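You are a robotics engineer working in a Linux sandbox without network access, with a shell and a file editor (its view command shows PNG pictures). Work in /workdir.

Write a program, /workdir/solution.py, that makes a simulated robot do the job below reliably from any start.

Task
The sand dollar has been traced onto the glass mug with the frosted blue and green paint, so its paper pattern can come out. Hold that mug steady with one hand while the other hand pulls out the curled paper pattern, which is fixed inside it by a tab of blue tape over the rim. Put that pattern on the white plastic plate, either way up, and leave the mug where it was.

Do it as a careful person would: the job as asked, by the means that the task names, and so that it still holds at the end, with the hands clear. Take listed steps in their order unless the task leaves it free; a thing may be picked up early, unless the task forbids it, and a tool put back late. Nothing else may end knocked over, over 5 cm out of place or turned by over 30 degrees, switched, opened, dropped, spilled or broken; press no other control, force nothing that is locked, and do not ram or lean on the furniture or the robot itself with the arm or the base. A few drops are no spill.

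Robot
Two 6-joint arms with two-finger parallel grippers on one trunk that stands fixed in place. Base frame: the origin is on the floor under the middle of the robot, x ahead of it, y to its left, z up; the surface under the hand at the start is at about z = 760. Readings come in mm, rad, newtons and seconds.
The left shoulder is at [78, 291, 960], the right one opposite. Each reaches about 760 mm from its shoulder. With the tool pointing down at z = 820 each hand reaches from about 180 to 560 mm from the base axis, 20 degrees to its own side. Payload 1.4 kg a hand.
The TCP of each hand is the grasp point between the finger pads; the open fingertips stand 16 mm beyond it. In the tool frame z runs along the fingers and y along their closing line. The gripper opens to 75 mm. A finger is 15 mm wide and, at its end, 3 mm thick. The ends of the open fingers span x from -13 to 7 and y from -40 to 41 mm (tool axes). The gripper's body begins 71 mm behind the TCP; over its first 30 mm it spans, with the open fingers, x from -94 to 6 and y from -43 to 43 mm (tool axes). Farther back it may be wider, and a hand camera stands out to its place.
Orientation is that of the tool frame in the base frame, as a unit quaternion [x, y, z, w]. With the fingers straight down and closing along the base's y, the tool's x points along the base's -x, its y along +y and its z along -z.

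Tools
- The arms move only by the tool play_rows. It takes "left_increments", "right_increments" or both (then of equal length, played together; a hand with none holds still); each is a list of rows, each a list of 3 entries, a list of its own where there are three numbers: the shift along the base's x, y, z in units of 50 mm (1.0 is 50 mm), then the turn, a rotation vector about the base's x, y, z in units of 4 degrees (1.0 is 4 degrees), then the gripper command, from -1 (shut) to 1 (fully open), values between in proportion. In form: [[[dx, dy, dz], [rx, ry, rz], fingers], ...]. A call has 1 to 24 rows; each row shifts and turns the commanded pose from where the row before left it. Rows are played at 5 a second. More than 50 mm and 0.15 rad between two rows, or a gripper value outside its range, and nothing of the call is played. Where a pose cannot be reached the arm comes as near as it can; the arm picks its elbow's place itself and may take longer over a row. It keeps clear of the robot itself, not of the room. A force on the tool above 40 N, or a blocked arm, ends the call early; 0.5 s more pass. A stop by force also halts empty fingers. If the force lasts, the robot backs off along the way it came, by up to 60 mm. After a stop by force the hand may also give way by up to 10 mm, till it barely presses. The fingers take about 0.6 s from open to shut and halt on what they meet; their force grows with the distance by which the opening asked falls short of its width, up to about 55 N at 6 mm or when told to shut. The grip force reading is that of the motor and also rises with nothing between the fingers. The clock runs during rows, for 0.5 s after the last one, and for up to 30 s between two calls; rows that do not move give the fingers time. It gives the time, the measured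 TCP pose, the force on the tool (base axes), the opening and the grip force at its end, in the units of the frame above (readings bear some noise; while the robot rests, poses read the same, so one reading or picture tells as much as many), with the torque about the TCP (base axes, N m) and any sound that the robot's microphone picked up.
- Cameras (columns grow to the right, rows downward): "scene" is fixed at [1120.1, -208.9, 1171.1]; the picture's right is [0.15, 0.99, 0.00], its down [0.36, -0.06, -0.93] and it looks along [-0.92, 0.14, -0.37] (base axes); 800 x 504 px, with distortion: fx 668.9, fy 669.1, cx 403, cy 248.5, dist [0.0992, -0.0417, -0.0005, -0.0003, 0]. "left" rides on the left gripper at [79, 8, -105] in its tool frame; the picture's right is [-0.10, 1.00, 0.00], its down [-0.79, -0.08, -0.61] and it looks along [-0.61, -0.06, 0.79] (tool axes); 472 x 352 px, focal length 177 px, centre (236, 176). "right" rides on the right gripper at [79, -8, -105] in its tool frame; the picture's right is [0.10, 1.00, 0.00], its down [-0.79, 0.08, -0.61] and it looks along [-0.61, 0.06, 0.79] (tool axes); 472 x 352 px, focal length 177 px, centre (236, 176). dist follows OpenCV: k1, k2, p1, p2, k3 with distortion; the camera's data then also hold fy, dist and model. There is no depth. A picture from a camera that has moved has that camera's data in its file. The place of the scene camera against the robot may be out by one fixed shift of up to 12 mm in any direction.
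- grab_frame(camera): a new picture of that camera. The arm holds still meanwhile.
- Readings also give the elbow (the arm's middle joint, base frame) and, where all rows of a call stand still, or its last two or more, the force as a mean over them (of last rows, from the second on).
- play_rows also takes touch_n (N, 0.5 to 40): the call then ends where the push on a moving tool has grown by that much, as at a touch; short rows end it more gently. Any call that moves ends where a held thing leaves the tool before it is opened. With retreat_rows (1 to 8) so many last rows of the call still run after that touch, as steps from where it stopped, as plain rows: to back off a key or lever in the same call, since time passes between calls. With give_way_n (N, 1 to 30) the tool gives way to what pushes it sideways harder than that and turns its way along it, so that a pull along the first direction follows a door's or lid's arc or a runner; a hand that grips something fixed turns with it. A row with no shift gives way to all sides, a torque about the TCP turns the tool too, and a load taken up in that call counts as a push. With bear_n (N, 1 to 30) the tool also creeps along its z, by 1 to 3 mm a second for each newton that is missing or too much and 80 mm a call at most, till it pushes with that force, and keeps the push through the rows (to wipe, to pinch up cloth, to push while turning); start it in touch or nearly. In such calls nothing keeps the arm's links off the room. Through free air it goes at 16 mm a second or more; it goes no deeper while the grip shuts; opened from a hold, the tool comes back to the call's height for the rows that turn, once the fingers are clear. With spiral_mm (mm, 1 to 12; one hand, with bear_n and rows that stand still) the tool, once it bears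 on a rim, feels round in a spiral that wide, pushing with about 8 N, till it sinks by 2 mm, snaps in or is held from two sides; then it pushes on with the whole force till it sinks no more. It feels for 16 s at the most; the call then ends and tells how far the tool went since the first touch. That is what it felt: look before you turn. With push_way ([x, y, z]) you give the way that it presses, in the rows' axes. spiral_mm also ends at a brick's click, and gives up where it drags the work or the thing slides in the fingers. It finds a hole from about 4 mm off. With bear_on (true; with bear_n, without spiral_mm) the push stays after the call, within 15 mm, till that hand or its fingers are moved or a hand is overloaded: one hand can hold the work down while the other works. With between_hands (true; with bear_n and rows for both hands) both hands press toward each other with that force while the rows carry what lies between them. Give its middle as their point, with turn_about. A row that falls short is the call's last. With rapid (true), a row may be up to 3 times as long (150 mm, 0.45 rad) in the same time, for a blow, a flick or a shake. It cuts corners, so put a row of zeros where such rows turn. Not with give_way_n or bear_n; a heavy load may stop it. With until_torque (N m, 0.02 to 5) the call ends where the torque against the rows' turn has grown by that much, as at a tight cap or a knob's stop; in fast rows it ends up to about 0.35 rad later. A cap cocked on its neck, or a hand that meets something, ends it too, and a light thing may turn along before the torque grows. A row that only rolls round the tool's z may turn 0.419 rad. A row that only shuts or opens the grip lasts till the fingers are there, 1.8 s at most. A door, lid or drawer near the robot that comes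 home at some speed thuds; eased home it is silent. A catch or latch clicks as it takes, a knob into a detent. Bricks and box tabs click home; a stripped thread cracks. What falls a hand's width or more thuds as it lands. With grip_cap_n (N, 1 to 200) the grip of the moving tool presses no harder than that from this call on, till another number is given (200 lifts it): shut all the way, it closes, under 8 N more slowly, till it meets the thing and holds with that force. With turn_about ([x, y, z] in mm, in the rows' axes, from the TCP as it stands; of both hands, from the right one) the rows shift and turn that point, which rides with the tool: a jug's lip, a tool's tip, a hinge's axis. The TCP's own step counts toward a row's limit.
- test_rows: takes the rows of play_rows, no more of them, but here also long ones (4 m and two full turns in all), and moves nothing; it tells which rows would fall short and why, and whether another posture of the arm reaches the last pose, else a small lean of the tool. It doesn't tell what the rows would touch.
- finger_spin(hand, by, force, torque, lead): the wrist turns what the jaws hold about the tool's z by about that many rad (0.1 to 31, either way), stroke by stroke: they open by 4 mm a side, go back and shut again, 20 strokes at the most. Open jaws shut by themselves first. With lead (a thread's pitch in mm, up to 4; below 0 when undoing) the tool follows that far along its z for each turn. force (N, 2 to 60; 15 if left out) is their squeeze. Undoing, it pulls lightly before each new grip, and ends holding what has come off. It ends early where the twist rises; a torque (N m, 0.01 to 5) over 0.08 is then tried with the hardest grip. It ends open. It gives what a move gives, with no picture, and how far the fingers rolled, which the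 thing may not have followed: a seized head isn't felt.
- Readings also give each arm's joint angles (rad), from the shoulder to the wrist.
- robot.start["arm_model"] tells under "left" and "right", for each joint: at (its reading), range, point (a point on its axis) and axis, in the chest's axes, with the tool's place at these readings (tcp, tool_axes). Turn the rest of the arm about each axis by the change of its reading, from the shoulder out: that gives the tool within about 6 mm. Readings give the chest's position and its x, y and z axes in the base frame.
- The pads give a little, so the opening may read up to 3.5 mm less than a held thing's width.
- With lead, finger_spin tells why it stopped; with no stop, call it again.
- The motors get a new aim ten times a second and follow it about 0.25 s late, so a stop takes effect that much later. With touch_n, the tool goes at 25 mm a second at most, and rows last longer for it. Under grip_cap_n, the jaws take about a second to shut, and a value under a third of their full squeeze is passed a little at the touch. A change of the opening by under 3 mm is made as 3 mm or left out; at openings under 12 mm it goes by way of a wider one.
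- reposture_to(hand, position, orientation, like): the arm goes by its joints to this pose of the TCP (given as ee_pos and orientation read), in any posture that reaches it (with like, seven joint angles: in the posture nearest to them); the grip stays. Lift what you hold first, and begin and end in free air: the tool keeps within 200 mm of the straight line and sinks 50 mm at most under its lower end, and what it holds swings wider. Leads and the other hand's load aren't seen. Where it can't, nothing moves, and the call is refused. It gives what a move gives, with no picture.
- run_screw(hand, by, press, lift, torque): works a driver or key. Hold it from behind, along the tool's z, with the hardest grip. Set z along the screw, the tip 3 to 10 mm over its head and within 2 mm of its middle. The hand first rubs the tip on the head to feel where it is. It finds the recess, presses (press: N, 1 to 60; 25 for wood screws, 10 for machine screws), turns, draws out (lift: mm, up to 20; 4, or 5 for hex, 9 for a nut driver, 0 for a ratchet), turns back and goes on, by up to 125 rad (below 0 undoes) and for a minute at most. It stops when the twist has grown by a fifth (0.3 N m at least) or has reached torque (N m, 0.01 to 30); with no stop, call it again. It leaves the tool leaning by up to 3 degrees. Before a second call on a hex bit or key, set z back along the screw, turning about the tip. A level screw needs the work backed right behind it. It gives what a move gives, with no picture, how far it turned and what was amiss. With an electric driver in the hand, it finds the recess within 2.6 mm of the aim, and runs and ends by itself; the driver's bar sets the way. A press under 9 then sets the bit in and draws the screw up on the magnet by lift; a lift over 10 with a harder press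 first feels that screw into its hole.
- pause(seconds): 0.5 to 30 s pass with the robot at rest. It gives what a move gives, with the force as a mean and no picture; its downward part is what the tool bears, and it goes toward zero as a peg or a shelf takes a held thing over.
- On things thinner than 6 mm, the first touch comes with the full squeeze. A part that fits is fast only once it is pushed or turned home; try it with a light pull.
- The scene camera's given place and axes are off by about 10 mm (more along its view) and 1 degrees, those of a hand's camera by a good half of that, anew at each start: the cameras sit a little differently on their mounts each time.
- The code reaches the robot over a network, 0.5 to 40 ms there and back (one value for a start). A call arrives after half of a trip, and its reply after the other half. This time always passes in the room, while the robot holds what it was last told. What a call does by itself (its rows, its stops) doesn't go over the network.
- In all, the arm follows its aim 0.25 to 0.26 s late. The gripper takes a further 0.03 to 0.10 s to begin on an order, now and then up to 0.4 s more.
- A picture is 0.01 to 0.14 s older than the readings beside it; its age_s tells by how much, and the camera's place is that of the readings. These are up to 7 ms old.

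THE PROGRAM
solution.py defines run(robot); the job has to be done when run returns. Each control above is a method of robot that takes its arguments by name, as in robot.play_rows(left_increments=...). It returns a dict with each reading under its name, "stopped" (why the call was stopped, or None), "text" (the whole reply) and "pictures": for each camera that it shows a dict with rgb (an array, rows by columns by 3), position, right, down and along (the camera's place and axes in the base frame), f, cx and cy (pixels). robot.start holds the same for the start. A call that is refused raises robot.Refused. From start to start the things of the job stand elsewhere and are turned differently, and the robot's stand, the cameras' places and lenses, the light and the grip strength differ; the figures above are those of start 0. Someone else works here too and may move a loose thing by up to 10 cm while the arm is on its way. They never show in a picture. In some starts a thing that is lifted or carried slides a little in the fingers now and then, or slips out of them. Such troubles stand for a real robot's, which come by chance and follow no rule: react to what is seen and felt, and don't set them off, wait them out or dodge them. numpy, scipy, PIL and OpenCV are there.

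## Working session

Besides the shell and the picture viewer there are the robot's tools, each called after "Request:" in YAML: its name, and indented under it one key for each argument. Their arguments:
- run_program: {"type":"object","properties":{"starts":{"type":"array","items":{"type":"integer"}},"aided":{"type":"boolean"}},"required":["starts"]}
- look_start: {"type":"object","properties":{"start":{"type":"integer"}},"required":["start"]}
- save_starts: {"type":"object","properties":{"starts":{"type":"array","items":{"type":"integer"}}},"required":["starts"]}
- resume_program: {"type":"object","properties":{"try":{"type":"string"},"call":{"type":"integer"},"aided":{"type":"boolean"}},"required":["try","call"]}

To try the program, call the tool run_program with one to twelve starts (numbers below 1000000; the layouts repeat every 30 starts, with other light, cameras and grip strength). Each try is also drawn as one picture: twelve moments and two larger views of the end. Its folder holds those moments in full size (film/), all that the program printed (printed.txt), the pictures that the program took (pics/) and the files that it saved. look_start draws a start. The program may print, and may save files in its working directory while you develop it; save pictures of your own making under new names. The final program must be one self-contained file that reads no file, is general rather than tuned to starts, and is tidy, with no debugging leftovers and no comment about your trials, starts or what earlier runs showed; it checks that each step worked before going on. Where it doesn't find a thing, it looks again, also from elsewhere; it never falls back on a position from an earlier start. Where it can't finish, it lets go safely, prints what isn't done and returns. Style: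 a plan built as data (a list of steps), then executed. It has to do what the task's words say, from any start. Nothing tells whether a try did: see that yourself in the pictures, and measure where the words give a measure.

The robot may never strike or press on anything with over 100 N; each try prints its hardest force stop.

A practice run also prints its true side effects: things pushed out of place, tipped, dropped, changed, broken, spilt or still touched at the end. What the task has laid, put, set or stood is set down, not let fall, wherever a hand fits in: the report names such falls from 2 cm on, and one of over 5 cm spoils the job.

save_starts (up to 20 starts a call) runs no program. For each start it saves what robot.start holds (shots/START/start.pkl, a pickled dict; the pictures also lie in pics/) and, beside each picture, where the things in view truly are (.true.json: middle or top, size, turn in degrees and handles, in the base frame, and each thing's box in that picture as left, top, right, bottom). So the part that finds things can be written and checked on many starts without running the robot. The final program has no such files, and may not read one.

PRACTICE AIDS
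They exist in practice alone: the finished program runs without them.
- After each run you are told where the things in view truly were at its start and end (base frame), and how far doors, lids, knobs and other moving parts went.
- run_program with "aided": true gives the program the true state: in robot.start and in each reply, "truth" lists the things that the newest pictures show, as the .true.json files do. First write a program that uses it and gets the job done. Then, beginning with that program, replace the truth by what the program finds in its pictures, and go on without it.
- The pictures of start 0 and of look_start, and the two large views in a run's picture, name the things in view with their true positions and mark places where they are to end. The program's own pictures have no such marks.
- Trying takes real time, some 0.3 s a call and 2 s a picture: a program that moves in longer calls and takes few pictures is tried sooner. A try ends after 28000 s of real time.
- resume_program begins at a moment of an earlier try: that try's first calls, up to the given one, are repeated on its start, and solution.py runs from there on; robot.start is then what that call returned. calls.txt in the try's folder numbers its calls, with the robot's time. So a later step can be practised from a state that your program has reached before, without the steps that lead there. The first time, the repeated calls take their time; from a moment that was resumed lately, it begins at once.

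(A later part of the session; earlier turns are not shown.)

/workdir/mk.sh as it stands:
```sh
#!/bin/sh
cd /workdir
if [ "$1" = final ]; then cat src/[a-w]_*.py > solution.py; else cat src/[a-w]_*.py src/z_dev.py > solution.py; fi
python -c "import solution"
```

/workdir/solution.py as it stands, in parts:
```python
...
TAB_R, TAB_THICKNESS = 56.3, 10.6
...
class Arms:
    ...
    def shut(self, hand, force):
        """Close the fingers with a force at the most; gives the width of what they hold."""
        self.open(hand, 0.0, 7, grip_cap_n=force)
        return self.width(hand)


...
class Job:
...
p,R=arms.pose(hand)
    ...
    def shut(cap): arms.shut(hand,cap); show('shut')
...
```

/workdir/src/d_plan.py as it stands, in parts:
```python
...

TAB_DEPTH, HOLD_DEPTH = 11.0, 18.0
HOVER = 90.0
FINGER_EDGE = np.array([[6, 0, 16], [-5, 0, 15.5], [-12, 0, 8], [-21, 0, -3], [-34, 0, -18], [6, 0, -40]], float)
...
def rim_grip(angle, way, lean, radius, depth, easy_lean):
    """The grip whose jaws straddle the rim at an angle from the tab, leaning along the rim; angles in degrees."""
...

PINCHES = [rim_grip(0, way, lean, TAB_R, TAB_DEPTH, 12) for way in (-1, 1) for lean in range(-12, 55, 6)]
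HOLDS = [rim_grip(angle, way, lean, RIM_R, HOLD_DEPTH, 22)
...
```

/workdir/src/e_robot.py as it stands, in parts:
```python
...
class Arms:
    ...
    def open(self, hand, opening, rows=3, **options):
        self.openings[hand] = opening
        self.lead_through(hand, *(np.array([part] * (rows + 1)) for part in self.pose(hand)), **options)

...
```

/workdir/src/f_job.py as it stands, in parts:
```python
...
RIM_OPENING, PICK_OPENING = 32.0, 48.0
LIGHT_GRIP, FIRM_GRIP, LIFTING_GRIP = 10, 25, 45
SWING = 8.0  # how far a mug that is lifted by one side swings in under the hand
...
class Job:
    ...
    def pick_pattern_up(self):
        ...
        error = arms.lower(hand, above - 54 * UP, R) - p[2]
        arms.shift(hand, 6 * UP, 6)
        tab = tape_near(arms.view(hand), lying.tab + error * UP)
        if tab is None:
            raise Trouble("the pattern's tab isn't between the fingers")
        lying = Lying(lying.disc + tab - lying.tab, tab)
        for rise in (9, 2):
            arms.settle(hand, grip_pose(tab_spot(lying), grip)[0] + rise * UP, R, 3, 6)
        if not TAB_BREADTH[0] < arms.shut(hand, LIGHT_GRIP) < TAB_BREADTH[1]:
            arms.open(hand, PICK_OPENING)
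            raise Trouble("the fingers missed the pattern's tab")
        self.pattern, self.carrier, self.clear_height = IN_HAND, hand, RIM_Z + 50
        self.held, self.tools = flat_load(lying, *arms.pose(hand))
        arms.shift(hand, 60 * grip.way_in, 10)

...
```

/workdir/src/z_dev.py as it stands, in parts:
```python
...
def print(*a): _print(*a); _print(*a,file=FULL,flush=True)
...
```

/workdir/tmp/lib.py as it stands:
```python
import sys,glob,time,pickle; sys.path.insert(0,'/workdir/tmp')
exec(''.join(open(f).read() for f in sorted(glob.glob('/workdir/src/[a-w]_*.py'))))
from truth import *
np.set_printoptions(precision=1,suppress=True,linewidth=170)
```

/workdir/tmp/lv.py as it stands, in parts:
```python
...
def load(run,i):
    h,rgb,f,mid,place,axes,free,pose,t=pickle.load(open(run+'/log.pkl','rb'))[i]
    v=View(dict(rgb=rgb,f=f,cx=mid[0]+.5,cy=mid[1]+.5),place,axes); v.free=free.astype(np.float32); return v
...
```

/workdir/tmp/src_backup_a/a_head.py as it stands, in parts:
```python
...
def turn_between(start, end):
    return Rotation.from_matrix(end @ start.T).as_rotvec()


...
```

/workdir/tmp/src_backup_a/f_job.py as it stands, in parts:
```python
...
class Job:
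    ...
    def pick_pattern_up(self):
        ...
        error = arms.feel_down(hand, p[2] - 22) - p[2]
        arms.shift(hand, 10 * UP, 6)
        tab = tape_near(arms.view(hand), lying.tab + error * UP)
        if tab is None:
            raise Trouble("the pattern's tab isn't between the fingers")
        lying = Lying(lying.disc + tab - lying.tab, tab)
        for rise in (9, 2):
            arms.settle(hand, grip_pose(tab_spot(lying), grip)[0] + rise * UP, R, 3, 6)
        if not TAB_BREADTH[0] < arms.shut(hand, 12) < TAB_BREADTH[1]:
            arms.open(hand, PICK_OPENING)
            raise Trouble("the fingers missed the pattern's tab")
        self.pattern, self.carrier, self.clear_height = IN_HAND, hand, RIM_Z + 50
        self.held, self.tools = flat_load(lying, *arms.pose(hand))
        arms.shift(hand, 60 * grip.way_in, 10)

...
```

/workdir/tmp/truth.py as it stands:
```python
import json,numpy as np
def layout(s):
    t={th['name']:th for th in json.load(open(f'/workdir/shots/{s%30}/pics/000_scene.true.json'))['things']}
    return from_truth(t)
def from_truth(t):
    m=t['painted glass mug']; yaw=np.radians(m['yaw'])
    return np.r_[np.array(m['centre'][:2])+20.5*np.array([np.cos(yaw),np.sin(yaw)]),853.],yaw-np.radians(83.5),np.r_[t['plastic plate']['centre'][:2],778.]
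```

```bash
cd /workdir/tmp; cat > shuts.py <<'E'
from lib import *
import os,sys
rows=[]
for run in sorted(sum((glob.glob('/workdir/runs/%s_start*'%p) for p in sys.argv[1:]),[])):
    if not os.path.exists(run+'/calls.pkl'): continue
    C=pickle.load(open(run+'/calls.pkl','rb'))
    for i,(k,r) in enumerate(C):
        if k and 'grip_cap_n' in k:
            h='left' if 'left_increments' in k else 'right'; o='right' if h=='left' else 'left'
            if r[o+'_width']<9 and 14>r[h+'_width']>6 and C[i-1][1][h+'_width']>20:
                P=lambda r,h:np.array(r[h+'_ee_pos']); R=Rotation.from_quat(r[h+'_orientation']).as_matrix()
                out=R[:,1]*np.sign(R[:,1]@(P(r,h)-P(r,o))); R0=Rotation.from_quat(C[i-1][1][h+'_orientation']).as_matrix()
                rot=np.degrees(turn_between(R0,R))
                d=P(r,h)-P(C[i-1][1],h); popat=next((n for n in range(5) if 'pop' in C[i+n][1]['text']),9)
                rows.append((d@out,d[2],(P(r,o)-P(C[i-1][1],o))@out,rot[2],r[h+'_width'],r[h+'_grip_force'],popat,min(c[1][h+'_force'][2] for c in C[i+1:i+3]),P(C[i+1][1],h)[2]-P(r,h)[2],C[i+3][1][h+'_width'],h[0]+run[-13:]))
for r in sorted(rows): print('out %5.1f dz %4.1f holder %4.1f yaw %4.1f w %4.1f F %4.1f pop %d Fz %5.1f rise %2.0f w %.1f %s'%r)
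print(np.mean([r[0] for r in rows]),np.std([r[0] for r in rows]))
E
python shuts.py 022 030 031 032
```

```text
out  -4.3 dz  2.4 holder  0.9 yaw  0.0 w  9.6 F 27.6 pop 0 Fz  -2.2 rise 15 w 9.6 r030_start4118
out  -3.8 dz -4.5 holder  0.6 yaw  0.2 w 10.0 F 24.6 pop 0 Fz  -2.4 rise 17 w 10.0 l030_start4119
out  -3.6 dz -0.2 holder  1.8 yaw  0.1 w 10.1 F 31.0 pop 0 Fz  -2.5 rise 16 w 9.8 r032_start4125
out  -3.6 dz -0.8 holder  0.2 yaw -0.8 w  9.7 F 32.1 pop 0 Fz  -3.2 rise 17 w 9.7 r031_start5228
out  -3.5 dz -0.2 holder  0.4 yaw  0.6 w 10.7 F 22.8 pop 1 Fz  -2.4 rise 18 w 9.6 l031_start5247
out  -3.5 dz -2.4 holder  0.6 yaw -0.7 w 10.9 F 22.1 pop 0 Fz  -9.4 rise  9 w 9.6 lns/032_start7
out  -3.4 dz -0.3 holder  0.2 yaw  0.3 w 10.0 F 27.2 pop 0 Fz  -1.9 rise 23 w 9.8 l031_start4135
out  -3.4 dz -1.5 holder -0.4 yaw  0.8 w 10.5 F 28.1 pop 1 Fz  -2.4 rise 16 w 9.8 l030_start4137
out  -3.1 dz  0.8 holder  0.2 yaw  0.2 w 10.0 F 29.5 pop 0 Fz  -3.6 rise 17 w 9.8 l030_start4135
out  -3.1 dz -1.7 holder  0.1 yaw -0.1 w  9.9 F 24.4 pop 0 Fz  -2.6 rise 17 w 9.9 r031_start5223
out  -3.0 dz -2.4 holder  0.3 yaw -0.6 w  9.9 F 25.2 pop 0 Fz  -2.8 rise 17 w 9.9 l030_start4121
out  -2.8 dz -0.3 holder -0.1 yaw  0.6 w 10.9 F 20.7 pop 1 Fz  -2.3 rise 15 w 9.5 l022_start3027
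out  -2.7 dz  1.2 holder  0.1 yaw  0.3 w 10.3 F 29.1 pop 1 Fz  -2.5 rise 20 w 9.8 l031_start5242
out  -2.5 dz -4.0 holder  0.4 yaw -0.2 w  9.9 F 27.6 pop 0 Fz  -2.7 rise 19 w 9.9 ls/032_start21
out  -2.4 dz  1.4 holder  0.1 yaw -0.0 w 10.1 F 30.7 pop 1 Fz  -2.2 rise 13 w 9.6 r030_start4125
out  -2.3 dz  0.8 holder  0.2 yaw  0.7 w 10.3 F 25.0 pop 1 Fz  -3.5 rise 24 w 9.7 l031_start5233
out  -2.2 dz -2.4 holder  0.7 yaw  0.4 w 10.6 F 23.8 pop 1 Fz  -3.1 rise 17 w 9.2 ls/032_start27
out  -2.2 dz  0.0 holder  0.2 yaw  0.0 w  9.8 F 25.5 pop 0 Fz  -2.7 rise 14 w 9.6 r030_start4113
out  -2.0 dz -0.4 holder -0.2 yaw  0.2 w  9.7 F 27.1 pop 0 Fz  -3.8 rise 25 w 9.0 ls/032_start13
out  -1.9 dz -2.3 holder -0.0 yaw -0.1 w 11.1 F 24.3 pop 1 Fz  -2.2 rise 13 w 9.6 l022_start3010
out  -1.8 dz -0.9 holder  0.6 yaw -0.0 w 10.3 F 26.8 pop 1 Fz  -2.1 rise 19 w 9.6 l022_start3005
out  -1.8 dz -1.6 holder  0.2 yaw  0.2 w 10.4 F 25.1 pop 1 Fz  -3.9 rise 17 w 9.4 l030_start4117
out  -1.8 dz -1.9 holder  0.5 yaw -0.2 w 10.3 F 27.3 pop 1 Fz  -2.3 rise 20 w 9.7 l031_start5249
out  -1.8 dz -4.6 holder -0.2 yaw  0.0 w 10.4 F 26.0 pop 1 Fz  -1.8 rise 17 w 9.7 ls/032_start10
out  -1.7 dz -1.6 holder  0.2 yaw -0.1 w  9.9 F 27.1 pop 0 Fz  -1.9 rise 17 w 9.9 rns/032_start3
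out  -1.7 dz  0.0 holder  0.2 yaw  0.1 w  9.9 F 28.1 pop 0 Fz  -3.5 rise 16 w 9.9 r022_start3006
out  -1.5 dz  1.4 holder  0.2 yaw -0.4 w  9.8 F 24.1 pop 0 Fz  -2.6 rise 16 w 9.6 rns/032_start0
out  -1.4 dz  2.5 holder  0.2 yaw -0.3 w  9.4 F 25.6 pop 0 Fz  -1.9 rise 12 w 9.1 r031_start5240
out  -0.6 dz -1.2 holder  0.4 yaw  0.3 w 10.8 F 24.2 pop 1 Fz  -4.6 rise 15 w 9.0 r022_start3012
out  -0.4 dz -1.1 holder  0.0 yaw -0.3 w 10.2 F 24.0 pop 1 Fz  -2.8 rise 14 w 9.4 r022_start3001
out  -0.3 dz  1.5 holder -0.1 yaw -0.1 w  9.9 F 29.6 pop 1 Fz  -3.0 rise 11 w 9.6 r022_start3017
out  -0.2 dz -0.3 holder -0.1 yaw  0.0 w 10.6 F 24.0 pop 1 Fz  -2.7 rise 27 w 9.6 l031_start5245
out  -0.2 dz -1.2 holder  0.2 yaw  0.0 w 11.4 F 22.0 pop 1 Fz  -4.6 rise 11 w 9.1 l030_start4123
out  -0.0 dz  0.3 holder -0.1 yaw -0.1 w  9.8 F 32.1 pop 1 Fz  -3.0 rise 14 w 9.6 r031_start4125
out  -0.0 dz  0.2 holder -0.1 yaw -0.1 w 10.4 F 21.6 pop 1 Fz  -4.4 rise 17 w 9.2 l022_start3003
out   0.1 dz  0.5 holder  0.1 yaw -0.1 w  9.5 F 29.7 pop 0 Fz  -2.4 rise 11 w 9.5 r022_start3020
out   0.4 dz  1.0 holder -0.2 yaw  0.0 w  9.7 F 31.3 pop 1 Fz  -2.5 rise 16 w 9.5 r030_start4110
out   0.4 dz -1.8 holder  0.1 yaw  0.3 w 10.6 F 23.7 pop 1 Fz  -2.9 rise 18 w 9.9 r030_start4124
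out   0.4 dz -1.5 holder -0.2 yaw -0.1 w 10.7 F 25.8 pop 1 Fz  -2.2 rise 18 w 9.3 l030_start4126
out   0.6 dz -0.1 holder  0.0 yaw -0.4 w 10.1 F 25.3 pop 0 Fz  -0.6 rise  8 w 9.8 r022_start3002
out   0.8 dz  0.2 holder -0.1 yaw -0.1 w  9.9 F 27.9 pop 0 Fz  -2.9 rise 16 w 9.2 r022_start3004
out   0.8 dz -1.7 holder -0.7 yaw  0.5 w 10.6 F 22.2 pop 0 Fz  -7.5 rise  5 w 7.6 l031_start4123
out   1.2 dz -3.0 holder -0.1 yaw  0.4 w 10.9 F 22.4 pop 1 Fz  -2.8 rise 21 w 9.3 l022_start3025
out   4.1 dz -1.4 holder -0.5 yaw -0.3 w 11.2 F 23.0 pop 1 Fz  -2.8 rise 17 w 8.8 r031_start3003
-1.5033504852954698 1.717270575231106
```

```bash
cd /workdir; python - <<'E'
p='src/d_plan.py'; s=open(p).read()
s=s.replace("TAB_DEPTH, HOLD_DEPTH = 11.0, 18.0\n","PINCH_R = TAB_R - 3  # the outer finger is to touch first, so that the tab isn't driven against the glass\nTAB_DEPTH, HOLD_DEPTH = 11.0, 18.0\n")
s=s.replace("rim_grip(0, way, lean, TAB_R, TAB_DEPTH, 12)","rim_grip(0, way, lean, PINCH_R, TAB_DEPTH, 12)")
open(p,'w').write(s)
p='src/f_job.py'; s=open(p).read()
s=s.replace("LIGHT_GRIP, FIRM_GRIP, LIFTING_GRIP = 10, 25, 45","LIGHT_GRIP, FIRM_GRIP, LIFTING_GRIP = 7.5, 25, 45").replace("arms.shut(hand, LIGHT_GRIP) <","arms.shut(hand, 12) <")
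open(p,'w').write(s)
E
grep -n "TAB_THICKNESS" src/*.py; ./mk.sh; cat >> solution.py <<'E'

PLAN=[PLAN[0]._replace(attempts=2,steps=PLAN[0].steps[:5])]
E
```

```text
src/a_head.py:23:TAB_R, TAB_THICKNESS = 56.3, 10.6
```

Request:
run_program:
  starts: [7,4123,4118,4119,4125,5228,5247,4135,4137,3003,3025,4124]

```text
start 7: the program ran to its end; ended at 62 s after 34 calls; force stops 0; side effects: mug is still touched; pattern is still touched; picture: runs/042_start7/film.png
truly, at the start (base frame, mm): painted glass mug middle [416.0, 249.0, 807.0], turned 151.0 degrees; taped pattern middle [404.0, 301.0, 822.0], turned 151.0 degrees; plastic plate middle [355.0, -153.0, 769.0], turned 24.0 degrees; masking tape roll middle [691.0, 359.0, 772.0], turned -65.0 degrees
truly, at the end (base frame, mm): painted glass mug middle [421.0, 252.0, 808.0], turned 145.0 degrees; taped pattern middle [412.0, 300.0, 943.0], turned 143.0 degrees; plastic plate middle [355.0, -153.0, 769.0], turned 24.0 degrees; masking tape roll middle [691.0, 359.0, 772.0], turned -65.0 degrees; upturned paint cap middle [745.0, 171.0, 768.0], turned -70.0 degrees; primer cap middle [758.0, 321.0, 841.0], turned -6.0 degrees; primer bottle middle [758.0, 321.0, 803.0], turned -6.0 degrees; soft-grip flat brush middle [750.0, 65.0, 765.0], turned 18.0 degrees; soft-grip round brush middle [749.0, 52.0, 764.0], turned 22.0 degrees; paper towel middle [762.0, 33.0, 761.0], its own corners [[631.0, 61.0, 761.0], [687.0, -78.0, 761.0], [893.0, 5.0, 761.0], [838.0, 143.0, 761.0]], 100% lying open; spare pattern middle [820.0, 317.0, 760.0], its own corners [[781.0, 300.0, 760.0], [819.0, 274.0, 760.0], [859.0, 335.0, 760.0], [821.0, 360.0, 760.0]], 100% lying open; sand dollar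 pattern middle [825.0, 305.0, 761.0], its own corners [[782.0, 302.0, 761.0], [810.0, 265.0, 761.0], [869.0, 309.0, 761.0], [840.0, 346.0, 761.0]], 100% lying open; blue-stained cup middle [763.0, -77.0, 820.0], turned -90.0 degrees
roles left 8.0 (5, 12) (231, 62) 0.0 
Done.

start 4123: the program ran to its end; ended at 72 s after 35 calls; force stops 0; side effects: mug is still touched; pattern is still touched; picture: runs/042_start4123/film.png
truly, at the start (base frame, mm): painted glass mug middle [451.0, 105.0, 807.0], turned -64.0 degrees; taped pattern middle [431.0, 56.0, 822.0], turned -64.0 degrees; plastic plate middle [545.0, -208.0, 769.0], turned -93.0 degrees
truly, at the end (base frame, mm): painted glass mug middle [452.0, 106.0, 807.0], turned -64.0 degrees; taped pattern middle [403.0, 113.0, 936.0], turned -67.0 degrees; plastic plate middle [545.0, -208.0, 769.0], turned -93.0 degrees; upturned paint cap middle [845.0, 121.0, 768.0], turned -70.0 degrees; soft-grip flat brush middle [850.0, 15.0, 765.0], turned 18.0 degrees; paper towel middle [862.0, -17.0, 761.0], its own corners [[731.0, 11.0, 761.0], [787.0, -128.0, 761.0], [993.0, -45.0, 761.0], [938.0, 93.0, 761.0]], 100% lying open; masking tape roll middle [791.0, 309.0, 772.0], turned -65.0 degrees; blue-stained cup middle [863.0, -127.0, 820.0], turned -90.0 degrees; primer cap middle [858.0, 271.0, 841.0], turned -6.0 degrees; primer bottle middle [858.0, 271.0, 803.0], turned -6.0 degrees
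roles left 10.6 (352, 54) (119, 38) -52.0 
Done.

start 4118: the program ran to its end; ended at 69 s after 34 calls; force stops 0; side effects: mug is still touched; pattern is still touched; picture: runs/042_start4118/film.png
truly, at the start (base frame, mm): painted glass mug middle [470.0, 76.0, 807.0], turned -114.0 degrees; taped pattern middle [419.0, 59.0, 822.0], turned -114.0 degrees; plastic plate middle [416.0, -342.0, 769.0], turned -9.0 degrees
truly, at the end (base frame, mm): painted glass mug middle [467.0, 73.0, 808.0], turned -114.0 degrees; taped pattern middle [422.0, 55.0, 941.0], turned -115.0 degrees; plastic plate middle [416.0, -342.0, 769.0], turned -9.0 degrees; upturned paint cap middle [795.0, 121.0, 768.0], turned -70.0 degrees; soft-grip round brush middle [799.0, 2.0, 764.0], turned 22.0 degrees; soft-grip flat brush middle [800.0, 15.0, 765.0], turned 18.0 degrees; paper towel middle [812.0, -17.0, 761.0], its own corners [[681.0, 11.0, 761.0], [737.0, -128.0, 761.0], [943.0, -45.0, 761.0], [888.0, 93.0, 761.0]], 100% lying open; masking tape roll middle [741.0, 309.0, 772.0], turned -65.0 degrees; primer cap middle [808.0, 271.0, 841.0], turned -6.0 degrees; blue-stained cup middle [813.0, -127.0, 820.0], turned -90.0 degrees; primer bottle middle [808.0, 271.0, 803.0], turned -6.0 degrees; detail brush middle [877.0, -82.0, 764.0], turned 93.0 degrees; bottle cap middle [924.0, 64.0, 854.0], turned -106.0 degrees; grey bottle flip lid middle [923.0, 64.0, 867.0], turned to -0.0 degrees (shut 0.0, open 150.0); grey paint bottle middle [924.0, 64.0, 810.0], turned -106.0 degrees; sand dollar pattern middle [875.0, 255.0, 761.0], its own corners [[832.0, 252.0, 761.0], [860.0, 215.0, 761.0], [919.0, 259.0, 761.0], [890.0, 296.0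, 761.0]], 100% lying open
truly, parts that move: grey bottle flip lid turns from 0 (shut) to 150 (open) degrees: -0 at the start, -0 to -0 on the way, -0 at the end
roles right 7.2 (9, 48) (205, 30) 0.0 
Done.

start 4119: the program ran to its end; ended at 68 s after 33 calls; force stops 0; side effects: mug is still touched; pattern is still touched; picture: runs/042_start4119/film.png
truly, at the start (base frame, mm): painted glass mug middle [485.0, 1.0, 807.0], turned -146.0 degrees; taped pattern middle [433.0, 15.0, 822.0], turned -146.0 degrees; plastic plate middle [411.0, -302.0, 769.0], turned -105.0 degrees; mixing cup middle [670.0, -385.0, 780.0], turned -90.0 degrees
truly, at the end (base frame, mm): painted glass mug middle [486.0, 6.0, 807.0], turned -153.0 degrees; taped pattern middle [442.0, 18.0, 941.0], turned -154.0 degrees; plastic plate middle [411.0, -302.0, 769.0], turned -105.0 degrees; soft-grip round brush middle [799.0, 2.0, 764.0], turned 22.0 degrees; soft-grip flat brush middle [800.0, 15.0, 765.0], turned 18.0 degrees; paper towel middle [812.0, -17.0, 761.0], its own corners [[681.0, 11.0, 761.0], [737.0, -128.0, 761.0], [943.0, -45.0, 761.0], [888.0, 93.0, 761.0]], 100% lying open; upturned paint cap middle [795.0, 121.0, 768.0], turned -70.0 degrees; blue-stained cup middle [813.0, -127.0, 820.0], turned -90.0 degrees; masking tape roll middle [741.0, 309.0, 772.0], turned -65.0 degrees; primer cap middle [808.0, 271.0, 841.0], turned -6.0 degrees; primer bottle middle [808.0, 271.0, 803.0], turned -6.0 degrees; mixing cup middle [670.0, -385.0, 780.0], turned -90.0 degrees
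truly, parts that move: flow medium bottle flip lid turns from 0 (shut) to 150 (open) degrees: -0 at the start, -0 to -0 on the way, -0 at the end
roles left 8.0 (357, -12) (231, 62) 0.0 
Done.

start 4125: the program ran to its end; ended at 83 s after 40 calls; force stops 0; side effects: mug is still touched; pattern is still touched; picture: runs/042_start4125/film.png
truly, at the start (base frame, mm): painted glass mug middle [493.0, 142.0, 807.0], turned -98.0 degrees; taped pattern middle [448.0, 112.0, 822.0], turned -98.0 degrees; plastic plate middle [520.0, -273.0, 769.0], turned 51.0 degrees; mixing cup middle [720.0, -435.0, 780.0], turned -90.0 degrees
truly, at the end (base frame, mm): painted glass mug middle [493.0, 142.0, 807.0], turned -98.0 degrees; taped pattern middle [452.0, 114.0, 939.0], turned -101.0 degrees; plastic plate middle [520.0, -273.0, 769.0], turned 51.0 degrees; masking tape roll middle [791.0, 259.0, 772.0], turned -65.0 degrees; primer cap middle [858.0, 221.0, 841.0], turned -6.0 degrees; upturned paint cap middle [845.0, 71.0, 768.0], turned -70.0 degrees; primer bottle middle [858.0, 221.0, 803.0], turned -6.0 degrees; soft-grip flat brush middle [850.0, -35.0, 765.0], turned 18.0 degrees; soft-grip round brush middle [849.0, -48.0, 764.0], turned 22.0 degrees; spare pattern middle [920.0, 217.0, 760.0], its own corners [[881.0, 200.0, 760.0], [919.0, 174.0, 760.0], [959.0, 235.0, 760.0], [921.0, 260.0, 760.0]], 100% lying open; sand dollar pattern middle [925.0, 205.0, 761.0], its own corners [[882.0, 202.0, 761.0], [910.0, 165.0, 761.0], [969.0, 209.0, 761.0], [940.0, 246.0, 761.0]], 100% lying open; paper towel middle [862.0, -67.0, 761.0], its own corners [[731.0, -39.0, 761.0], [787.0, -178.0, 761.0], [993.0, -95.0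, 761.0], [938.0, 43.0, 761.0]], 100% lying open
roles right 7.0 (9, 48) (220, 30) 0.0 
Done.

start 5228: the program ran to its end; ended at 72 s after 36 calls; force stops 0; side effects: mug is still touched; pattern is still touched; picture: runs/042_start5228/film.png
truly, at the start (base frame, mm): painted glass mug middle [470.0, 76.0, 807.0], turned -114.0 degrees; taped pattern middle [419.0, 59.0, 822.0], turned -114.0 degrees; plastic plate middle [416.0, -342.0, 769.0], turned -9.0 degrees; blank glass mug middle [663.0, 681.0, 807.0], turned 70.0 degrees
truly, at the end (base frame, mm): painted glass mug middle [469.0, 75.0, 808.0], turned -115.0 degrees; taped pattern middle [425.0, 58.0, 942.0], turned -118.0 degrees; plastic plate middle [416.0, -342.0, 769.0], turned -9.0 degrees; upturned paint cap middle [795.0, 121.0, 768.0], turned -70.0 degrees; soft-grip round brush middle [799.0, 2.0, 764.0], turned 22.0 degrees; soft-grip flat brush middle [800.0, 15.0, 765.0], turned 18.0 degrees; paper towel middle [812.0, -17.0, 761.0], its own corners [[681.0, 11.0, 761.0], [737.0, -128.0, 761.0], [943.0, -45.0, 761.0], [888.0, 93.0, 761.0]], 100% lying open; masking tape roll middle [741.0, 309.0, 772.0], turned -65.0 degrees; blue-stained cup middle [813.0, -127.0, 820.0], turned -90.0 degrees; detail brush middle [877.0, -82.0, 764.0], turned 93.0 degrees; sand dollar pattern middle [875.0, 255.0, 761.0], its own corners [[832.0, 252.0, 761.0], [860.0, 215.0, 761.0], [919.0, 259.0, 761.0], [890.0, 296.0, 761.0]], 100% lying open
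truly, parts that move: grey bottle flip lid turns from 0 (shut) to 150 (open) degrees: -0 at the start, -0 to -0 on the way, -0 at the end
roles right 7.2 (9, 48) (205, 30) 0.0 
Done.

start 5247: the program ran to its end; ended at 60 s after 31 calls; force stops 0; side effects: mug is still touched; pattern is still touched; picture: runs/042_start5247/film.png
truly, at the start (base frame, mm): painted glass mug middle [506.0, 240.0, 807.0], turned -128.0 degrees; taped pattern middle [452.0, 237.0, 822.0], turned -128.0 degrees; plastic plate middle [455.0, -120.0, 769.0], turned -16.0 degrees; masking tape roll middle [741.0, 309.0, 772.0], turned -65.0 degrees
truly, at the end (base frame, mm): painted glass mug middle [505.0, 240.0, 807.0], turned -128.0 degrees; taped pattern middle [462.0, 236.0, 939.0], turned -130.0 degrees; plastic plate middle [455.0, -120.0, 769.0], turned -16.0 degrees; masking tape roll middle [741.0, 309.0, 772.0], turned -65.0 degrees; upturned paint cap middle [795.0, 121.0, 768.0], turned -70.0 degrees; primer cap middle [808.0, 271.0, 841.0], turned -6.0 degrees; primer bottle middle [808.0, 271.0, 803.0], turned -6.0 degrees; paper towel middle [812.0, -17.0, 761.0], its own corners [[681.0, 11.0, 761.0], [737.0, -128.0, 761.0], [943.0, -45.0, 761.0], [888.0, 93.0, 761.0]], 100% lying open; sand dollar pattern middle [875.0, 255.0, 761.0], its own corners [[832.0, 252.0, 761.0], [860.0, 215.0, 761.0], [919.0, 259.0, 761.0], [890.0, 296.0, 761.0]], 100% lying open; nozzle cap middle [910.0, 321.0, 877.0], turned -111.0 degrees; bottle cap middle [924.0, 64.0, 854.0], turned -106.0 degrees; grey bottle flip lid middle [923.0, 64.0, 867.0], turned to -0.0 degrees (shut 0.0, open 150.0); grey paint bottle middle [924.0, 64.0, 810.0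], turned -106.0 degrees; nozzle cap middle [933.0, 310.0, 876.0], turned -121.0 degrees; blue-stained cup middle [813.0, -127.0, 820.0], turned -90.0 degrees; gold outliner tube middle [929.0, 348.0, 822.0], turned -111.0 degrees
truly, parts that move: grey bottle flip lid turns from 0 (shut) to 150 (open) degrees: -0 at the start, -0 to -0 on the way, -0 at the end
roles left 9.3 (4, 0) (171, 62) 0.0 
Done.

start 4135: the program ran to its end; ended at 69 s after 33 calls; force stops 0; side effects: mug is still touched; pattern is still touched; picture: runs/042_start4135/film.png
truly, at the start (base frame, mm): painted glass mug middle [520.0, 215.0, 807.0], turned -75.0 degrees; taped pattern middle [490.0, 170.0, 822.0], turned -75.0 degrees; plastic plate middle [428.0, -200.0, 769.0], turned -59.0 degrees
truly, at the end (base frame, mm): painted glass mug middle [527.0, 214.0, 807.0], turned -77.0 degrees; taped pattern middle [479.0, 221.0, 940.0], turned -75.0 degrees; plastic plate middle [428.0, -200.0, 769.0], turned -59.0 degrees; masking tape roll middle [741.0, 309.0, 772.0], turned -65.0 degrees; upturned paint cap middle [795.0, 121.0, 768.0], turned -70.0 degrees; primer cap middle [808.0, 271.0, 841.0], turned -6.0 degrees; primer bottle middle [808.0, 271.0, 803.0], turned -6.0 degrees; soft-grip flat brush middle [800.0, 15.0, 765.0], turned 18.0 degrees; soft-grip round brush middle [799.0, 2.0, 764.0], turned 22.0 degrees; paper towel middle [812.0, -17.0, 761.0], its own corners [[681.0, 11.0, 761.0], [737.0, -128.0, 761.0], [943.0, -45.0, 761.0], [888.0, 93.0, 761.0]], 100% lying open; spare pattern middle [870.0, 267.0, 760.0], its own corners [[831.0, 250.0, 760.0], [869.0, 224.0, 760.0], [909.0, 285.0, 760.0], [871.0, 310.0,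 760.0]], 100% lying open; sand dollar pattern middle [875.0, 255.0, 761.0], its own corners [[832.0, 252.0, 761.0], [860.0, 215.0, 761.0], [919.0, 259.0, 761.0], [890.0, 296.0, 761.0]], 100% lying open; bottle cap middle [924.0, 64.0, 854.0], turned -106.0 degrees; grey bottle flip lid middle [923.0, 64.0, 867.0], turned to -0.0 degrees (shut 0.0, open 150.0); grey paint bottle middle [924.0, 64.0, 810.0], turned -106.0 degrees; nozzle cap middle [910.0, 321.0, 877.0], turned -111.0 degrees
truly, parts that move: grey bottle flip lid turns from 0 (shut) to 150 (open) degrees: -0 at the start, -0 to -0 on the way, -0 at the end
roles left 16.4 (352, 54) (126, 62) -52.0 
Done.

start 4137: the program ran to its end; ended at 60 s after 31 calls; force stops 0; side effects: mug is still touched; pattern is still touched; picture: runs/042_start4137/film.png
truly, at the start (base frame, mm): painted glass mug middle [506.0, 240.0, 807.0], turned -128.0 degrees; taped pattern middle [452.0, 237.0, 822.0], turned -128.0 degrees; plastic plate middle [455.0, -120.0, 769.0], turned -16.0 degrees; masking tape roll middle [741.0, 309.0, 772.0], turned -65.0 degrees; primer cap middle [808.0, 271.0, 841.0], turned -6.0 degrees
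truly, at the end (base frame, mm): painted glass mug middle [517.0, 246.0, 808.0], turned -145.0 degrees; taped pattern middle [474.0, 260.0, 944.0], turned -146.0 degrees; plastic plate middle [455.0, -120.0, 769.0], turned -16.0 degrees; masking tape roll middle [741.0, 309.0, 772.0], turned -65.0 degrees; primer cap middle [808.0, 271.0, 841.0], turned -6.0 degrees; upturned paint cap middle [795.0, 121.0, 768.0], turned -70.0 degrees; primer bottle middle [808.0, 271.0, 803.0], turned -6.0 degrees; soft-grip flat brush middle [800.0, 15.0, 765.0], turned 18.0 degrees; soft-grip round brush middle [799.0, 2.0, 764.0], turned 22.0 degrees; spare pattern middle [870.0, 267.0, 760.0], its own corners [[831.0, 250.0, 760.0], [869.0, 224.0, 760.0], [909.0, 285.0, 760.0], [871.0, 310.0, 760.0]], 100% lying open; sand dollar pattern middle [875.0, 255.0, 761.0], its own corners [[832.0, 252.0, 761.0], [860.0, 215.0, 761.0], [919.0, 259.0, 761.0], [890.0, 296.0, 761.0]], 100% lying open; paper towel middle [812.0, -17.0, 761.0], its own corners [[681.0, 11.0, 761.0], [737.0, -128.0, 761.0], [943.0, -45.0, 761.0], [888.0, 93.0, 761.0]], 100% lying open; nozzle cap middle [910.0, 321.0, 877.0], turned -111.0 degrees; bottle cap middle [924.0, 64.0, 854.0], turned -106.0 degrees; grey bottle flip lid middle [923.0, 64.0, 867.0], turned to -0.0 degrees (shut 0.0, open 150.0); nozzle cap middle [933.0, 310.0, 876.0], turned -121.0 degrees
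truly, parts that move: grey bottle flip lid turns from 0 (shut) to 150 (open) degrees: -0 at the start, -0 to -0 on the way, -0 at the end
roles left 9.3 (4, 0) (171, 62) 0.0 
Done.

start 3003: the program ran to its end; ended at 73 s after 34 calls; force stops 0; side effects: mug is still touched; pattern is still touched; picture: runs/042_start3003/film.png
truly, at the start (base frame, mm): painted glass mug middle [414.0, 130.0, 807.0], turned -35.0 degrees; taped pattern middle [420.0, 77.0, 822.0], turned -35.0 degrees; plastic plate middle [460.0, -245.0, 769.0], turned -54.0 degrees; mixing cup middle [670.0, -385.0, 780.0], turned -90.0 degrees
truly, at the end (base frame, mm): painted glass mug middle [421.0, 155.0, 808.0], turned -58.0 degrees; taped pattern middle [370.0, 151.0, 940.0], turned -58.0 degrees; plastic plate middle [460.0, -245.0, 769.0], turned -54.0 degrees; masking tape roll middle [741.0, 309.0, 772.0], turned -65.0 degrees; primer cap middle [808.0, 271.0, 841.0], turned -6.0 degrees; primer bottle middle [808.0, 271.0, 803.0], turned -6.0 degrees; paper towel middle [812.0, -17.0, 761.0], its own corners [[681.0, 11.0, 761.0], [737.0, -128.0, 761.0], [943.0, -45.0, 761.0], [888.0, 93.0, 761.0]], 100% lying open; sand dollar pattern middle [875.0, 255.0, 761.0], its own corners [[832.0, 252.0, 761.0], [860.0, 215.0, 761.0], [919.0, 259.0, 761.0], [890.0, 296.0, 761.0]], 100% lying open; blue-stained cup middle [813.0, -127.0, 820.0], turned -90.0 degrees; bottle cap middle [924.0, 64.0, 854.0], turned -106.0 degrees; grey paint bottle middle [924.0, 64.0, 810.0], turned -106.0 degrees
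roles left 14.7 (352, 54) (122, 54) -52.0 
Done.

start 3025: the program ran to its end; ended at 71 s after 35 calls; force stops 0; side effects: mug is still touched; pattern is still touched; picture: runs/042_start3025/film.png
truly, at the start (base frame, mm): painted glass mug middle [520.0, 215.0, 807.0], turned -75.0 degrees; taped pattern middle [490.0, 170.0, 822.0], turned -75.0 degrees; plastic plate middle [428.0, -200.0, 769.0], turned -59.0 degrees
truly, at the end (base frame, mm): painted glass mug middle [527.0, 216.0, 807.0], turned -78.0 degrees; taped pattern middle [475.0, 224.0, 941.0], turned -75.0 degrees; plastic plate middle [428.0, -200.0, 769.0], turned -59.0 degrees; masking tape roll middle [741.0, 309.0, 772.0], turned -65.0 degrees; upturned paint cap middle [795.0, 121.0, 768.0], turned -70.0 degrees; primer cap middle [808.0, 271.0, 841.0], turned -6.0 degrees; primer bottle middle [808.0, 271.0, 803.0], turned -6.0 degrees; soft-grip flat brush middle [800.0, 15.0, 765.0], turned 18.0 degrees; soft-grip round brush middle [799.0, 2.0, 764.0], turned 22.0 degrees; paper towel middle [812.0, -17.0, 761.0], its own corners [[681.0, 11.0, 761.0], [737.0, -128.0, 761.0], [943.0, -45.0, 761.0], [888.0, 93.0, 761.0]], 100% lying open; spare pattern middle [870.0, 267.0, 760.0], its own corners [[831.0, 250.0, 760.0], [869.0, 224.0, 760.0], [909.0, 285.0, 760.0], [871.0, 310.0, 760.0]], 100% lying open; sand dollar pattern middle [875.0, 255.0, 761.0], its own corners [[832.0, 252.0, 761.0], [860.0, 215.0, 761.0], [919.0, 259.0, 761.0], [890.0, 296.0, 761.0]], 100% lying open; bottle cap middle [924.0, 64.0, 854.0], turned -106.0 degrees; grey bottle flip lid middle [923.0, 64.0, 867.0], turned to -0.0 degrees (shut 0.0, open 150.0); grey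 paint bottle middle [924.0, 64.0, 810.0], turned -106.0 degrees; nozzle cap middle [910.0, 321.0, 877.0], turned -111.0 degrees
truly, parts that move: grey bottle flip lid turns from 0 (shut) to 150 (open) degrees: -0 at the start, -0 to -0 on the way, -0 at the end
roles left 16.9 (352, 54) (126, 62) -52.0 
Done.

start 4124: the program ran to its end; ended at 63 s after 32 calls; force stops 0; side effects: mug is still touched; pattern is still touched; picture: runs/042_start4124/film.png
truly, at the start (base frame, mm): painted glass mug middle [353.0, 39.0, 807.0], turned -47.0 degrees; taped pattern middle [348.0, -14.0, 822.0], turned -47.0 degrees; plastic plate middle [407.0, -233.0, 769.0], turned -4.0 degrees; mixing cup middle [620.0, -435.0, 780.0], turned -90.0 degrees
truly, at the end (base frame, mm): painted glass mug middle [354.0, 37.0, 807.0], turned -46.0 degrees; taped pattern middle [350.0, -12.0, 942.0], turned -44.0 degrees; plastic plate middle [407.0, -233.0, 769.0], turned -4.0 degrees; masking tape roll middle [691.0, 259.0, 772.0], turned -65.0 degrees; upturned paint cap middle [745.0, 71.0, 768.0], turned -70.0 degrees; soft-grip flat brush middle [750.0, -35.0, 765.0], turned 18.0 degrees; soft-grip round brush middle [749.0, -48.0, 764.0], turned 22.0 degrees; primer cap middle [758.0, 221.0, 841.0], turned -6.0 degrees; primer bottle middle [758.0, 221.0, 803.0], turned -6.0 degrees; paper towel middle [762.0, -67.0, 761.0], its own corners [[631.0, -39.0, 761.0], [687.0, -178.0, 761.0], [893.0, -95.0, 761.0], [838.0, 43.0, 761.0]], 100% lying open; blue-stained cup middle [763.0, -177.0, 820.0], turned -90.0 degrees
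roles right 7.3 (356, 0) (191, 38) 0.0 
Done.
```

```bash
cd /workdir/tmp; python shuts.py 042
```

```text
out  -2.4 dz -1.3 holder  0.1 yaw  0.3 w 10.8 F  8.0 pop 0 Fz  -1.8 rise 17 w 10.5 l042_start4119
out  -2.4 dz -2.5 holder  0.1 yaw  0.2 w  9.6 F 22.3 pop 0 Fz  -2.3 rise 19 w 9.6 l042_start5247
out  -1.8 dz -0.2 holder -0.0 yaw  0.3 w 10.4 F  7.8 pop 0 Fz  -2.6 rise 25 w 10.0 l042_start3003
out  -1.5 dz  0.2 holder -0.1 yaw  0.1 w 10.6 F  6.5 pop 0 Fz  -3.5 rise 17 w 10.6 r042_start4124
out  -0.8 dz -1.4 holder  0.3 yaw  0.0 w 12.2 F  6.5 pop 1 Fz  -3.5 rise 15 w 10.1 l042_start4137
out  -0.7 dz  0.8 holder  0.1 yaw -0.3 w 10.7 F  8.3 pop 0 Fz  -3.6 rise 17 w 10.4 r042_start5228
out  -0.6 dz  2.6 holder -0.4 yaw -0.2 w  8.4 F 29.2 pop 0 Fz  -2.8 rise 24 w 8.4 l042_start4123
out  -0.2 dz  2.5 holder  0.1 yaw -0.0 w 10.2 F 19.2 pop 0 Fz  -2.9 rise 20 w 10.2 lns/042_start7
out   0.2 dz  0.0 holder -0.1 yaw  0.0 w 11.0 F  5.2 pop 0 Fz  -2.9 rise 25 w 9.5 l042_start4135
out   0.4 dz -1.3 holder -0.1 yaw -0.1 w  9.9 F 23.8 pop 1 Fz  -3.6 rise 20 w 9.6 r042_start4118
out   1.6 dz  0.9 holder -0.3 yaw  0.2 w 10.8 F  6.0 pop 0 Fz  -2.5 rise 17 w 9.8 r042_start4125
out   2.0 dz -3.6 holder -0.1 yaw -0.2 w 11.3 F 10.6 pop 1 Fz  -2.9 rise 26 w 9.3 l042_start3025
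-0.5196430922749589 1.352680935180989
```

```bash
cd /workdir; for s in 3003 4137; do grep -A32 "have the mug" runs/042_start$s/full.txt | cut -c1-170; done
```

```text
t13 have the mug within reach of both hands
roles left 14.7 (352, 54) (122, 54) -52.0 
t13 hold the mug
           t18 joints left 2 at [ 299.9  464.8 1043.2] miss [-0.8  0.1 -1.7]
           t22 joints right 2 at [493.3  64.  941.6] miss [ 0.2 -0.4  1.3]
       rim #7 [-5.2 17.8  4.3] [1.7 0. ] sup 0.53 h 84 -8
           t26 move right [482.8  88.4 915. ] miss [-1.3  0.9 -4.7] [-0.4  0.3  0.3] q [ 58  85 108  59  75 -72] [5.3, 2.0, -0.5]
       rim #8 [-0.2  9.7 -1.6] [ 0.1 -0.3] sup 0.44 h 52 -2
           t31 move right [481.  111.  889.8] miss [-0.3 -0.3  1.3] [ 0.4 -0.  -0. ] q [ 62  88 113  45  73 -68] [-5.6, -3.7, 1.2]
       rim #9 [-1.4  8.9  0.7] [ 2.1 -1.3] sup 0.41 h 35 -11
           t37 move right [479.4 139.7 851.6] miss [ 0.8  0.7 -0.9] [-0.4 -0.3  0. ] q [ 66 102 104  39  72 -62] [-8.6, -5.5, 0.4]
    t40 shut right 6.4 31.0 [480.1 142.5 851.5]
t40 pull the pattern out
           route [ 0 80  0  0] 3 [333.3 337.8 266.1 121.7] [ 55.5  76.  160.7  51. ] 0.0s
           t44 joints left 3 at [358.7  83.6 948. ] miss [0.2 0.4 0.7]
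       rim #10 [-2.9  8.  29. ] [-5.6  4.7] sup 0.62 h 84 -18
           t48 move left [356.4 109.8 942. ] miss [-0.3 -0.4  1.8] [-0.1 -0.2  0.3] q [-47 -30 258 -19 -26  16] [2.3, -2.6, 1.2]
       rim #11 [-1.   9.6  6.9] [-6.  3.] sup 0.53 h 56 2
           t53 move left [370.3 104.1 918.4] miss [-0.7  1.4 -4.1] [ 0.4  0.2 -0.1] q [-47 -16 259 -32 -24  19] [0.0, 1.8, 2.2]
           t54 move left [370.3 104.1 918.4] miss [-0.5  0.5 -1.1] [ 0.   0.2 -0. ] q [-47 -17 259 -31 -24  18] [2.2, -0.5, -2.1]
       rim #12 [-2.  -1.  -2.5] [-6.1  3. ] sup 0.53 h 34 None
           t59 move left [382.6  90.5 887.8] miss [-2.4  0.  -0.7] [-0.  -0.1  0.1] q [-51   0 260 -51 -21  17] [-1.0, 2.2, 1.8]
           t60 move left [382.6  90.5 887.8] miss [-0.1  0.3 -0.8] [ 0.2  0.2 -0.1] q [-50   1 259 -49 -22  17] [-3.3, 0.7, 1.9]
    t64 left [383.6  92.3 886.8] [-1.4, 1.2, 0.7] 10.4 ['heard: pop']
    t64 shut left 10.4 7.8 [383.6  92.3 886.8]
           t65 move left [380.9  93.6 911.6] miss [-0.1 -0.8  0.3] [-0.  -0.2 -0.1] q [-50  -9 255 -36 -22  17] [0.9, -0.1, -2.6]
           t67 move left [379.9 110.3 932.8] miss [0.1 0.3 0.2] [-0.3  0.1 -0.2] q [-43 -18 253 -23 -28  20] [-0.6, -1.5, -2.6]
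           t68 move left [369.3 130.7 956.7] miss [ 0.2 -0.3  2.5] [-0.2 -0.3 -0.1] q [-38 -32 251  -7 -32  23] [0.0, -0.6, -1.6]
           t70 move left [347.4 145.3 980.8] miss [ 2.5 -0.8  5.1] [-0.5 -0.8  0.1] q [-35 -47 249   9 -34  25] [1.4, -1.5, -0.1]
    t72 shut left 9.6 22.5 [348.5 144.9 984.3]
           t73 joints left 2 at [ 345.4  145.3 1008.2] miss [-0.7 -0.5  1.7]
Done.
t10 have the mug within reach of both hands
roles left 9.3 (4, 0) (171, 62) 0.0 
t10 hold the mug
           t16 joints left 2 at [ 299.9  464.9 1044.9] miss [-0.8  0.2 -0. ]
           t18 joints right 2 at [494.  143.6 941.6] miss [-1.8  0.6  2.8]
       rim #6 [-5.2  4.1  6.7] [ 2.6 -2.2] sup 0.50 h 61 -5
           t23 move right [505.7 159.  914.2] miss [-1.3 -0.5 -2. ] [-0.4 -0.   0. ] q [ 78  80 133  -7   8   2] [-5.3, -4.4, 1.1]
       rim #7 [11.4  6.  -3.1] [ 2.  -0.9] sup 0.60 h 32 19
           t28 move right [526.9 179.2 887.6] miss [-1.4  2.6  0.9] [0.5 0.2 0.2] q [ 78  97 112  -2   8   1] [-1.0, -1.1, 0.5]
           t29 move right [542.1 198.4 850.4] miss [-0.2 -1.2 -0.1] [-0.1 -0.  -0.1] q [ 78 114  94   0   7   1] [-10.0, -10.2, 0.7]
    t32 shut right 6.6 33.9 [542.6 199.4 852.2]
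t32 pull the pattern out
           t35 joints left 2 at [448.3 246.8 949.2] miss [ 0.9 -1.6  0.2]
       rim #9 [ 0.3  6.1 -4.4] [3.4 0.4] sup 0.63 h 196 -17
           t39 move left [461.3 268.2 918.5] miss [-1.   0.6  0.3] [0.3 0.2 0.2] q [  0  73 108 139   0 -72] [-5.6, -0.4, -1.5]
       rim #10 [1.2 2.8 2.9] [3.5 0.8] sup 0.66 h 166 0
           t43 move left [460.6 271.  889.2] miss [1.2 0.3 0.1] [ 0.4 -0.1 -0. ] q [  0  74 118 128  -1 -71] [0.2, 0.2, 1.5]
       rim #11 [ 1.7  0.3 -0.3] [3.1 0.6] sup 0.55 h 137 0
           t47 move left [460.6 271.1 858.9] miss [-0.4  0.3 -1.2] [-0.  -0.1 -0.1] q [  0  75 128 116  -1 -70] [-0.6, -1.2, 1.7]
    t50 shut left 12.2 6.5 [460.2 270.4 856.3]
    t52 left [462.4 270.  871.3] [1.8, -0.5, -2.2] 10.1 ['heard: pop']
           t52 move left [461.3 270.6 876.3] miss [ 1.1 -0.6 -5. ] [-0.2  0.2  0.1] q [  0  75 123 121  -2 -70] [1.8, -0.5, -2.2]
           t54 move left [465.3 267.9 901.1] miss [-1.2  0.2  4.6] [ 0.1 -0.2 -0.1] q [  0  73 112 133  -2 -70] [-6.5, 0.5, -3.5]
           t55 move left [468.  266.6 928. ] miss [-0.3  0.2  0.5] [-0.  -0.  -0.3] q [  0  76  99 144  -2 -70] [-10.3, 0.3, -2.5]
           t57 move left [469.6 266.9 956. ] miss [-2.2  0.1 -8. ] [0.1 0.  0.1] q [  0  77  90 152  -2 -71] [-7.0, -0.2, -2.0]
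    t59 shut left 9.4 20.5 [468.  267.  948.7]
           t60 joints left 2 at [468.7 267.1 978.4] miss [0.9 0.1 2.2]
Done.
```

```bash
cd /workdir; ls runs/042_start3003 runs/042_start3003/pics | head -30; cd tmp; cat > looks.py <<'E'
import glob,re,sys,numpy as np
rows=[]
for run in sorted(sum((glob.glob('/workdir/runs/%s_start*'%p) for p in sys.argv[1:]),[])):
    try: T=open(run+'/full.txt').read()
    except: continue
    m=re.search(r'hold the mug\n(.*?)shut (\w+) ([\d.]+).*?pull the pattern out\n(.*?)shut',T,re.S)
    if not m: continue
    f=lambda s:[(np.array(a.split(),float),float(b),int(c),d) for a,b,c,d in re.findall(r'rim #\d+ \[(.*?)\] \[.*?\] sup ([\d.]+) h (\d+) (\S+)',s)]
    H,P=f(m[1]),f(m[4])
    if not P: continue
    rows.append((abs(int(P[0][3])) if P[0][3]!='None' else -1,run[-13:],m[3],' '.join('h%d:%.0f(%.2f)'%(h,np.linalg.norm(d),s) for d,s,h,_ in H),P[0][3]))
for r in sorted(rows)[::-1][:32]: print(*r[1:])
print('...')
for r in sorted(rows)[:14]: print(*r[1:])
E
python looks.py 022 030 031 032 035 042
```

```text
runs/042_start3003:
calls.pkl
calls.txt
film
film.png
full.txt
log.pkl
pics
printed.txt
solution.py

runs/042_start3003/pics:
000_left.json
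000_left.png
000_right.json
000_right.png
000_scene.json
000_scene.png
001_left.json
001_left.png
002_right.json
002_right.png
003_left.json
003_left.png
005_right.json
005_right.png
006_left.json
006_left.png
008_right.json
008_right.png
042_start3003 6.4 h84:19(0.53) h52:10(0.44) h35:9(0.41) -18
042_start4137 6.6 h61:9(0.50) h32:13(0.60) -17
031_start5247 7.4 h63:9(0.48) h33:11(0.42) -11
031_start5228 5.1 h114:5(0.66) h89:3(0.62) h61:2(0.57) -11
ns/032_start7 5.1 h60:14(0.56) h32:3(0.53) -10
042_start5228 4.9 h136:5(0.72) h107:3(0.66) h79:1(0.58) -10
042_start4118 4.8 h147:5(0.72) h113:3(0.66) h93:1(0.60) -10
030_start4118 4.8 h129:6(0.67) h97:2(0.62) h70:1(0.60) -10
030_start4117 5.0 h57:15(0.52) h32:3(0.53) -8
022_start3010 6.3 h61:8(0.51) h40:5(0.45) 8
042_start4125 4.6 h136:2(0.68) h115:2(0.67) h87:1(0.57) -7
032_start4125 4.3 h136:2(0.71) h115:2(0.67) h85:1(0.57) -7
031_start5240 6.0 h202:6(0.78) h172:2(0.76) h148:1(0.76) -7
030_start4137 6.6 h61:9(0.48) h31:8(0.54) -7
030_start4125 4.3 h136:2(0.70) h115:3(0.67) h85:1(0.57) -7
ns/042_start7 5.4 h58:15(0.56) h36:3(0.55) -6
031_start5223 7.0 h48:14(0.52) h30:6(0.50) 6
030_start4119 4.9 h79:16(0.62) h54:2(0.56) -6
022_start3027 7.5 h65:8(0.50) h38:9(0.42) -6
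022_start3020 6.1 h204:4(0.79) h170:3(0.77) h150:1(0.74) -6
022_start3012 4.8 h88:5(0.75) h59:2(0.60) h35:1(0.45) 6
022_start3004 6.3 h201:8(0.77) h178:1(0.72) h156:1(0.71) 6
s/032_start13 5.1 h119:13(0.63) h84:1(0.57) h67:1(0.53) 5
ns/035_start7 6.1 h61:14(0.57) h32:3(0.53) -5
031_start4125 4.1 h136:2(0.70) h114:3(0.67) h85:1(0.58) -5
030_start4113 6.7 h55:15(0.56) h32:5(0.55) 5
022_start3017 6.4 h203:5(0.79) h175:2(0.76) h153:2(0.74) -5
022_start3003 8.0 h67:20(0.42) h33:9(0.47) -5
ns/032_start3 6.4 h59:18(0.55) h40:5(0.54) 4
042_start4135 5.0 h61:30(0.44) h33:7(0.42) 4
035_start4123 4.9 h129:14(0.59) h100:1(0.61) h74:1(0.54) 4
031_start4135 5.8 h61:29(0.44) h33:6(0.40) 4
...
030_start4123 4.9 h129:14(0.59) h100:1(0.60) h72:1(0.55) None
031_start4123 4.9 h129:14(0.59) h98:1(0.59) h75:1(0.56) None
022_start3005 4.8 h117:14(0.63) h93:2(0.59) h63:2(0.65) 0
030_start4110 6.1 h211:5(0.80) h178:1(0.78) h156:1(0.75) 0
031_start5233 4.4 h124:14(0.60) h92:1(0.57) h71:1(0.55) 0
042_start5247 6.7 h64:9(0.51) h32:5(0.55) 0
022_start3025 5.6 h58:27(0.42) h35:4(0.42) -1
031_start5245 6.1 h47:28(0.43) -1
s/032_start27 6.3 h62:8(0.52) h37:4(0.45) -1
022_start3002 6.0 h60:11(0.58) h34:1(0.54) 2
030_start4121 4.6 h79:13(0.61) h52:2(0.57) 2
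030_start4124 5.0 h119:3(0.64) h91:3(0.59) h64:1(0.61) 2
031_start5242 4.6 h134:4(0.66) h101:3(0.62) h81:1(0.57) 2
042_start4124 5.0 h119:3(0.64) h91:2(0.58) h64:1(0.60) 2
```

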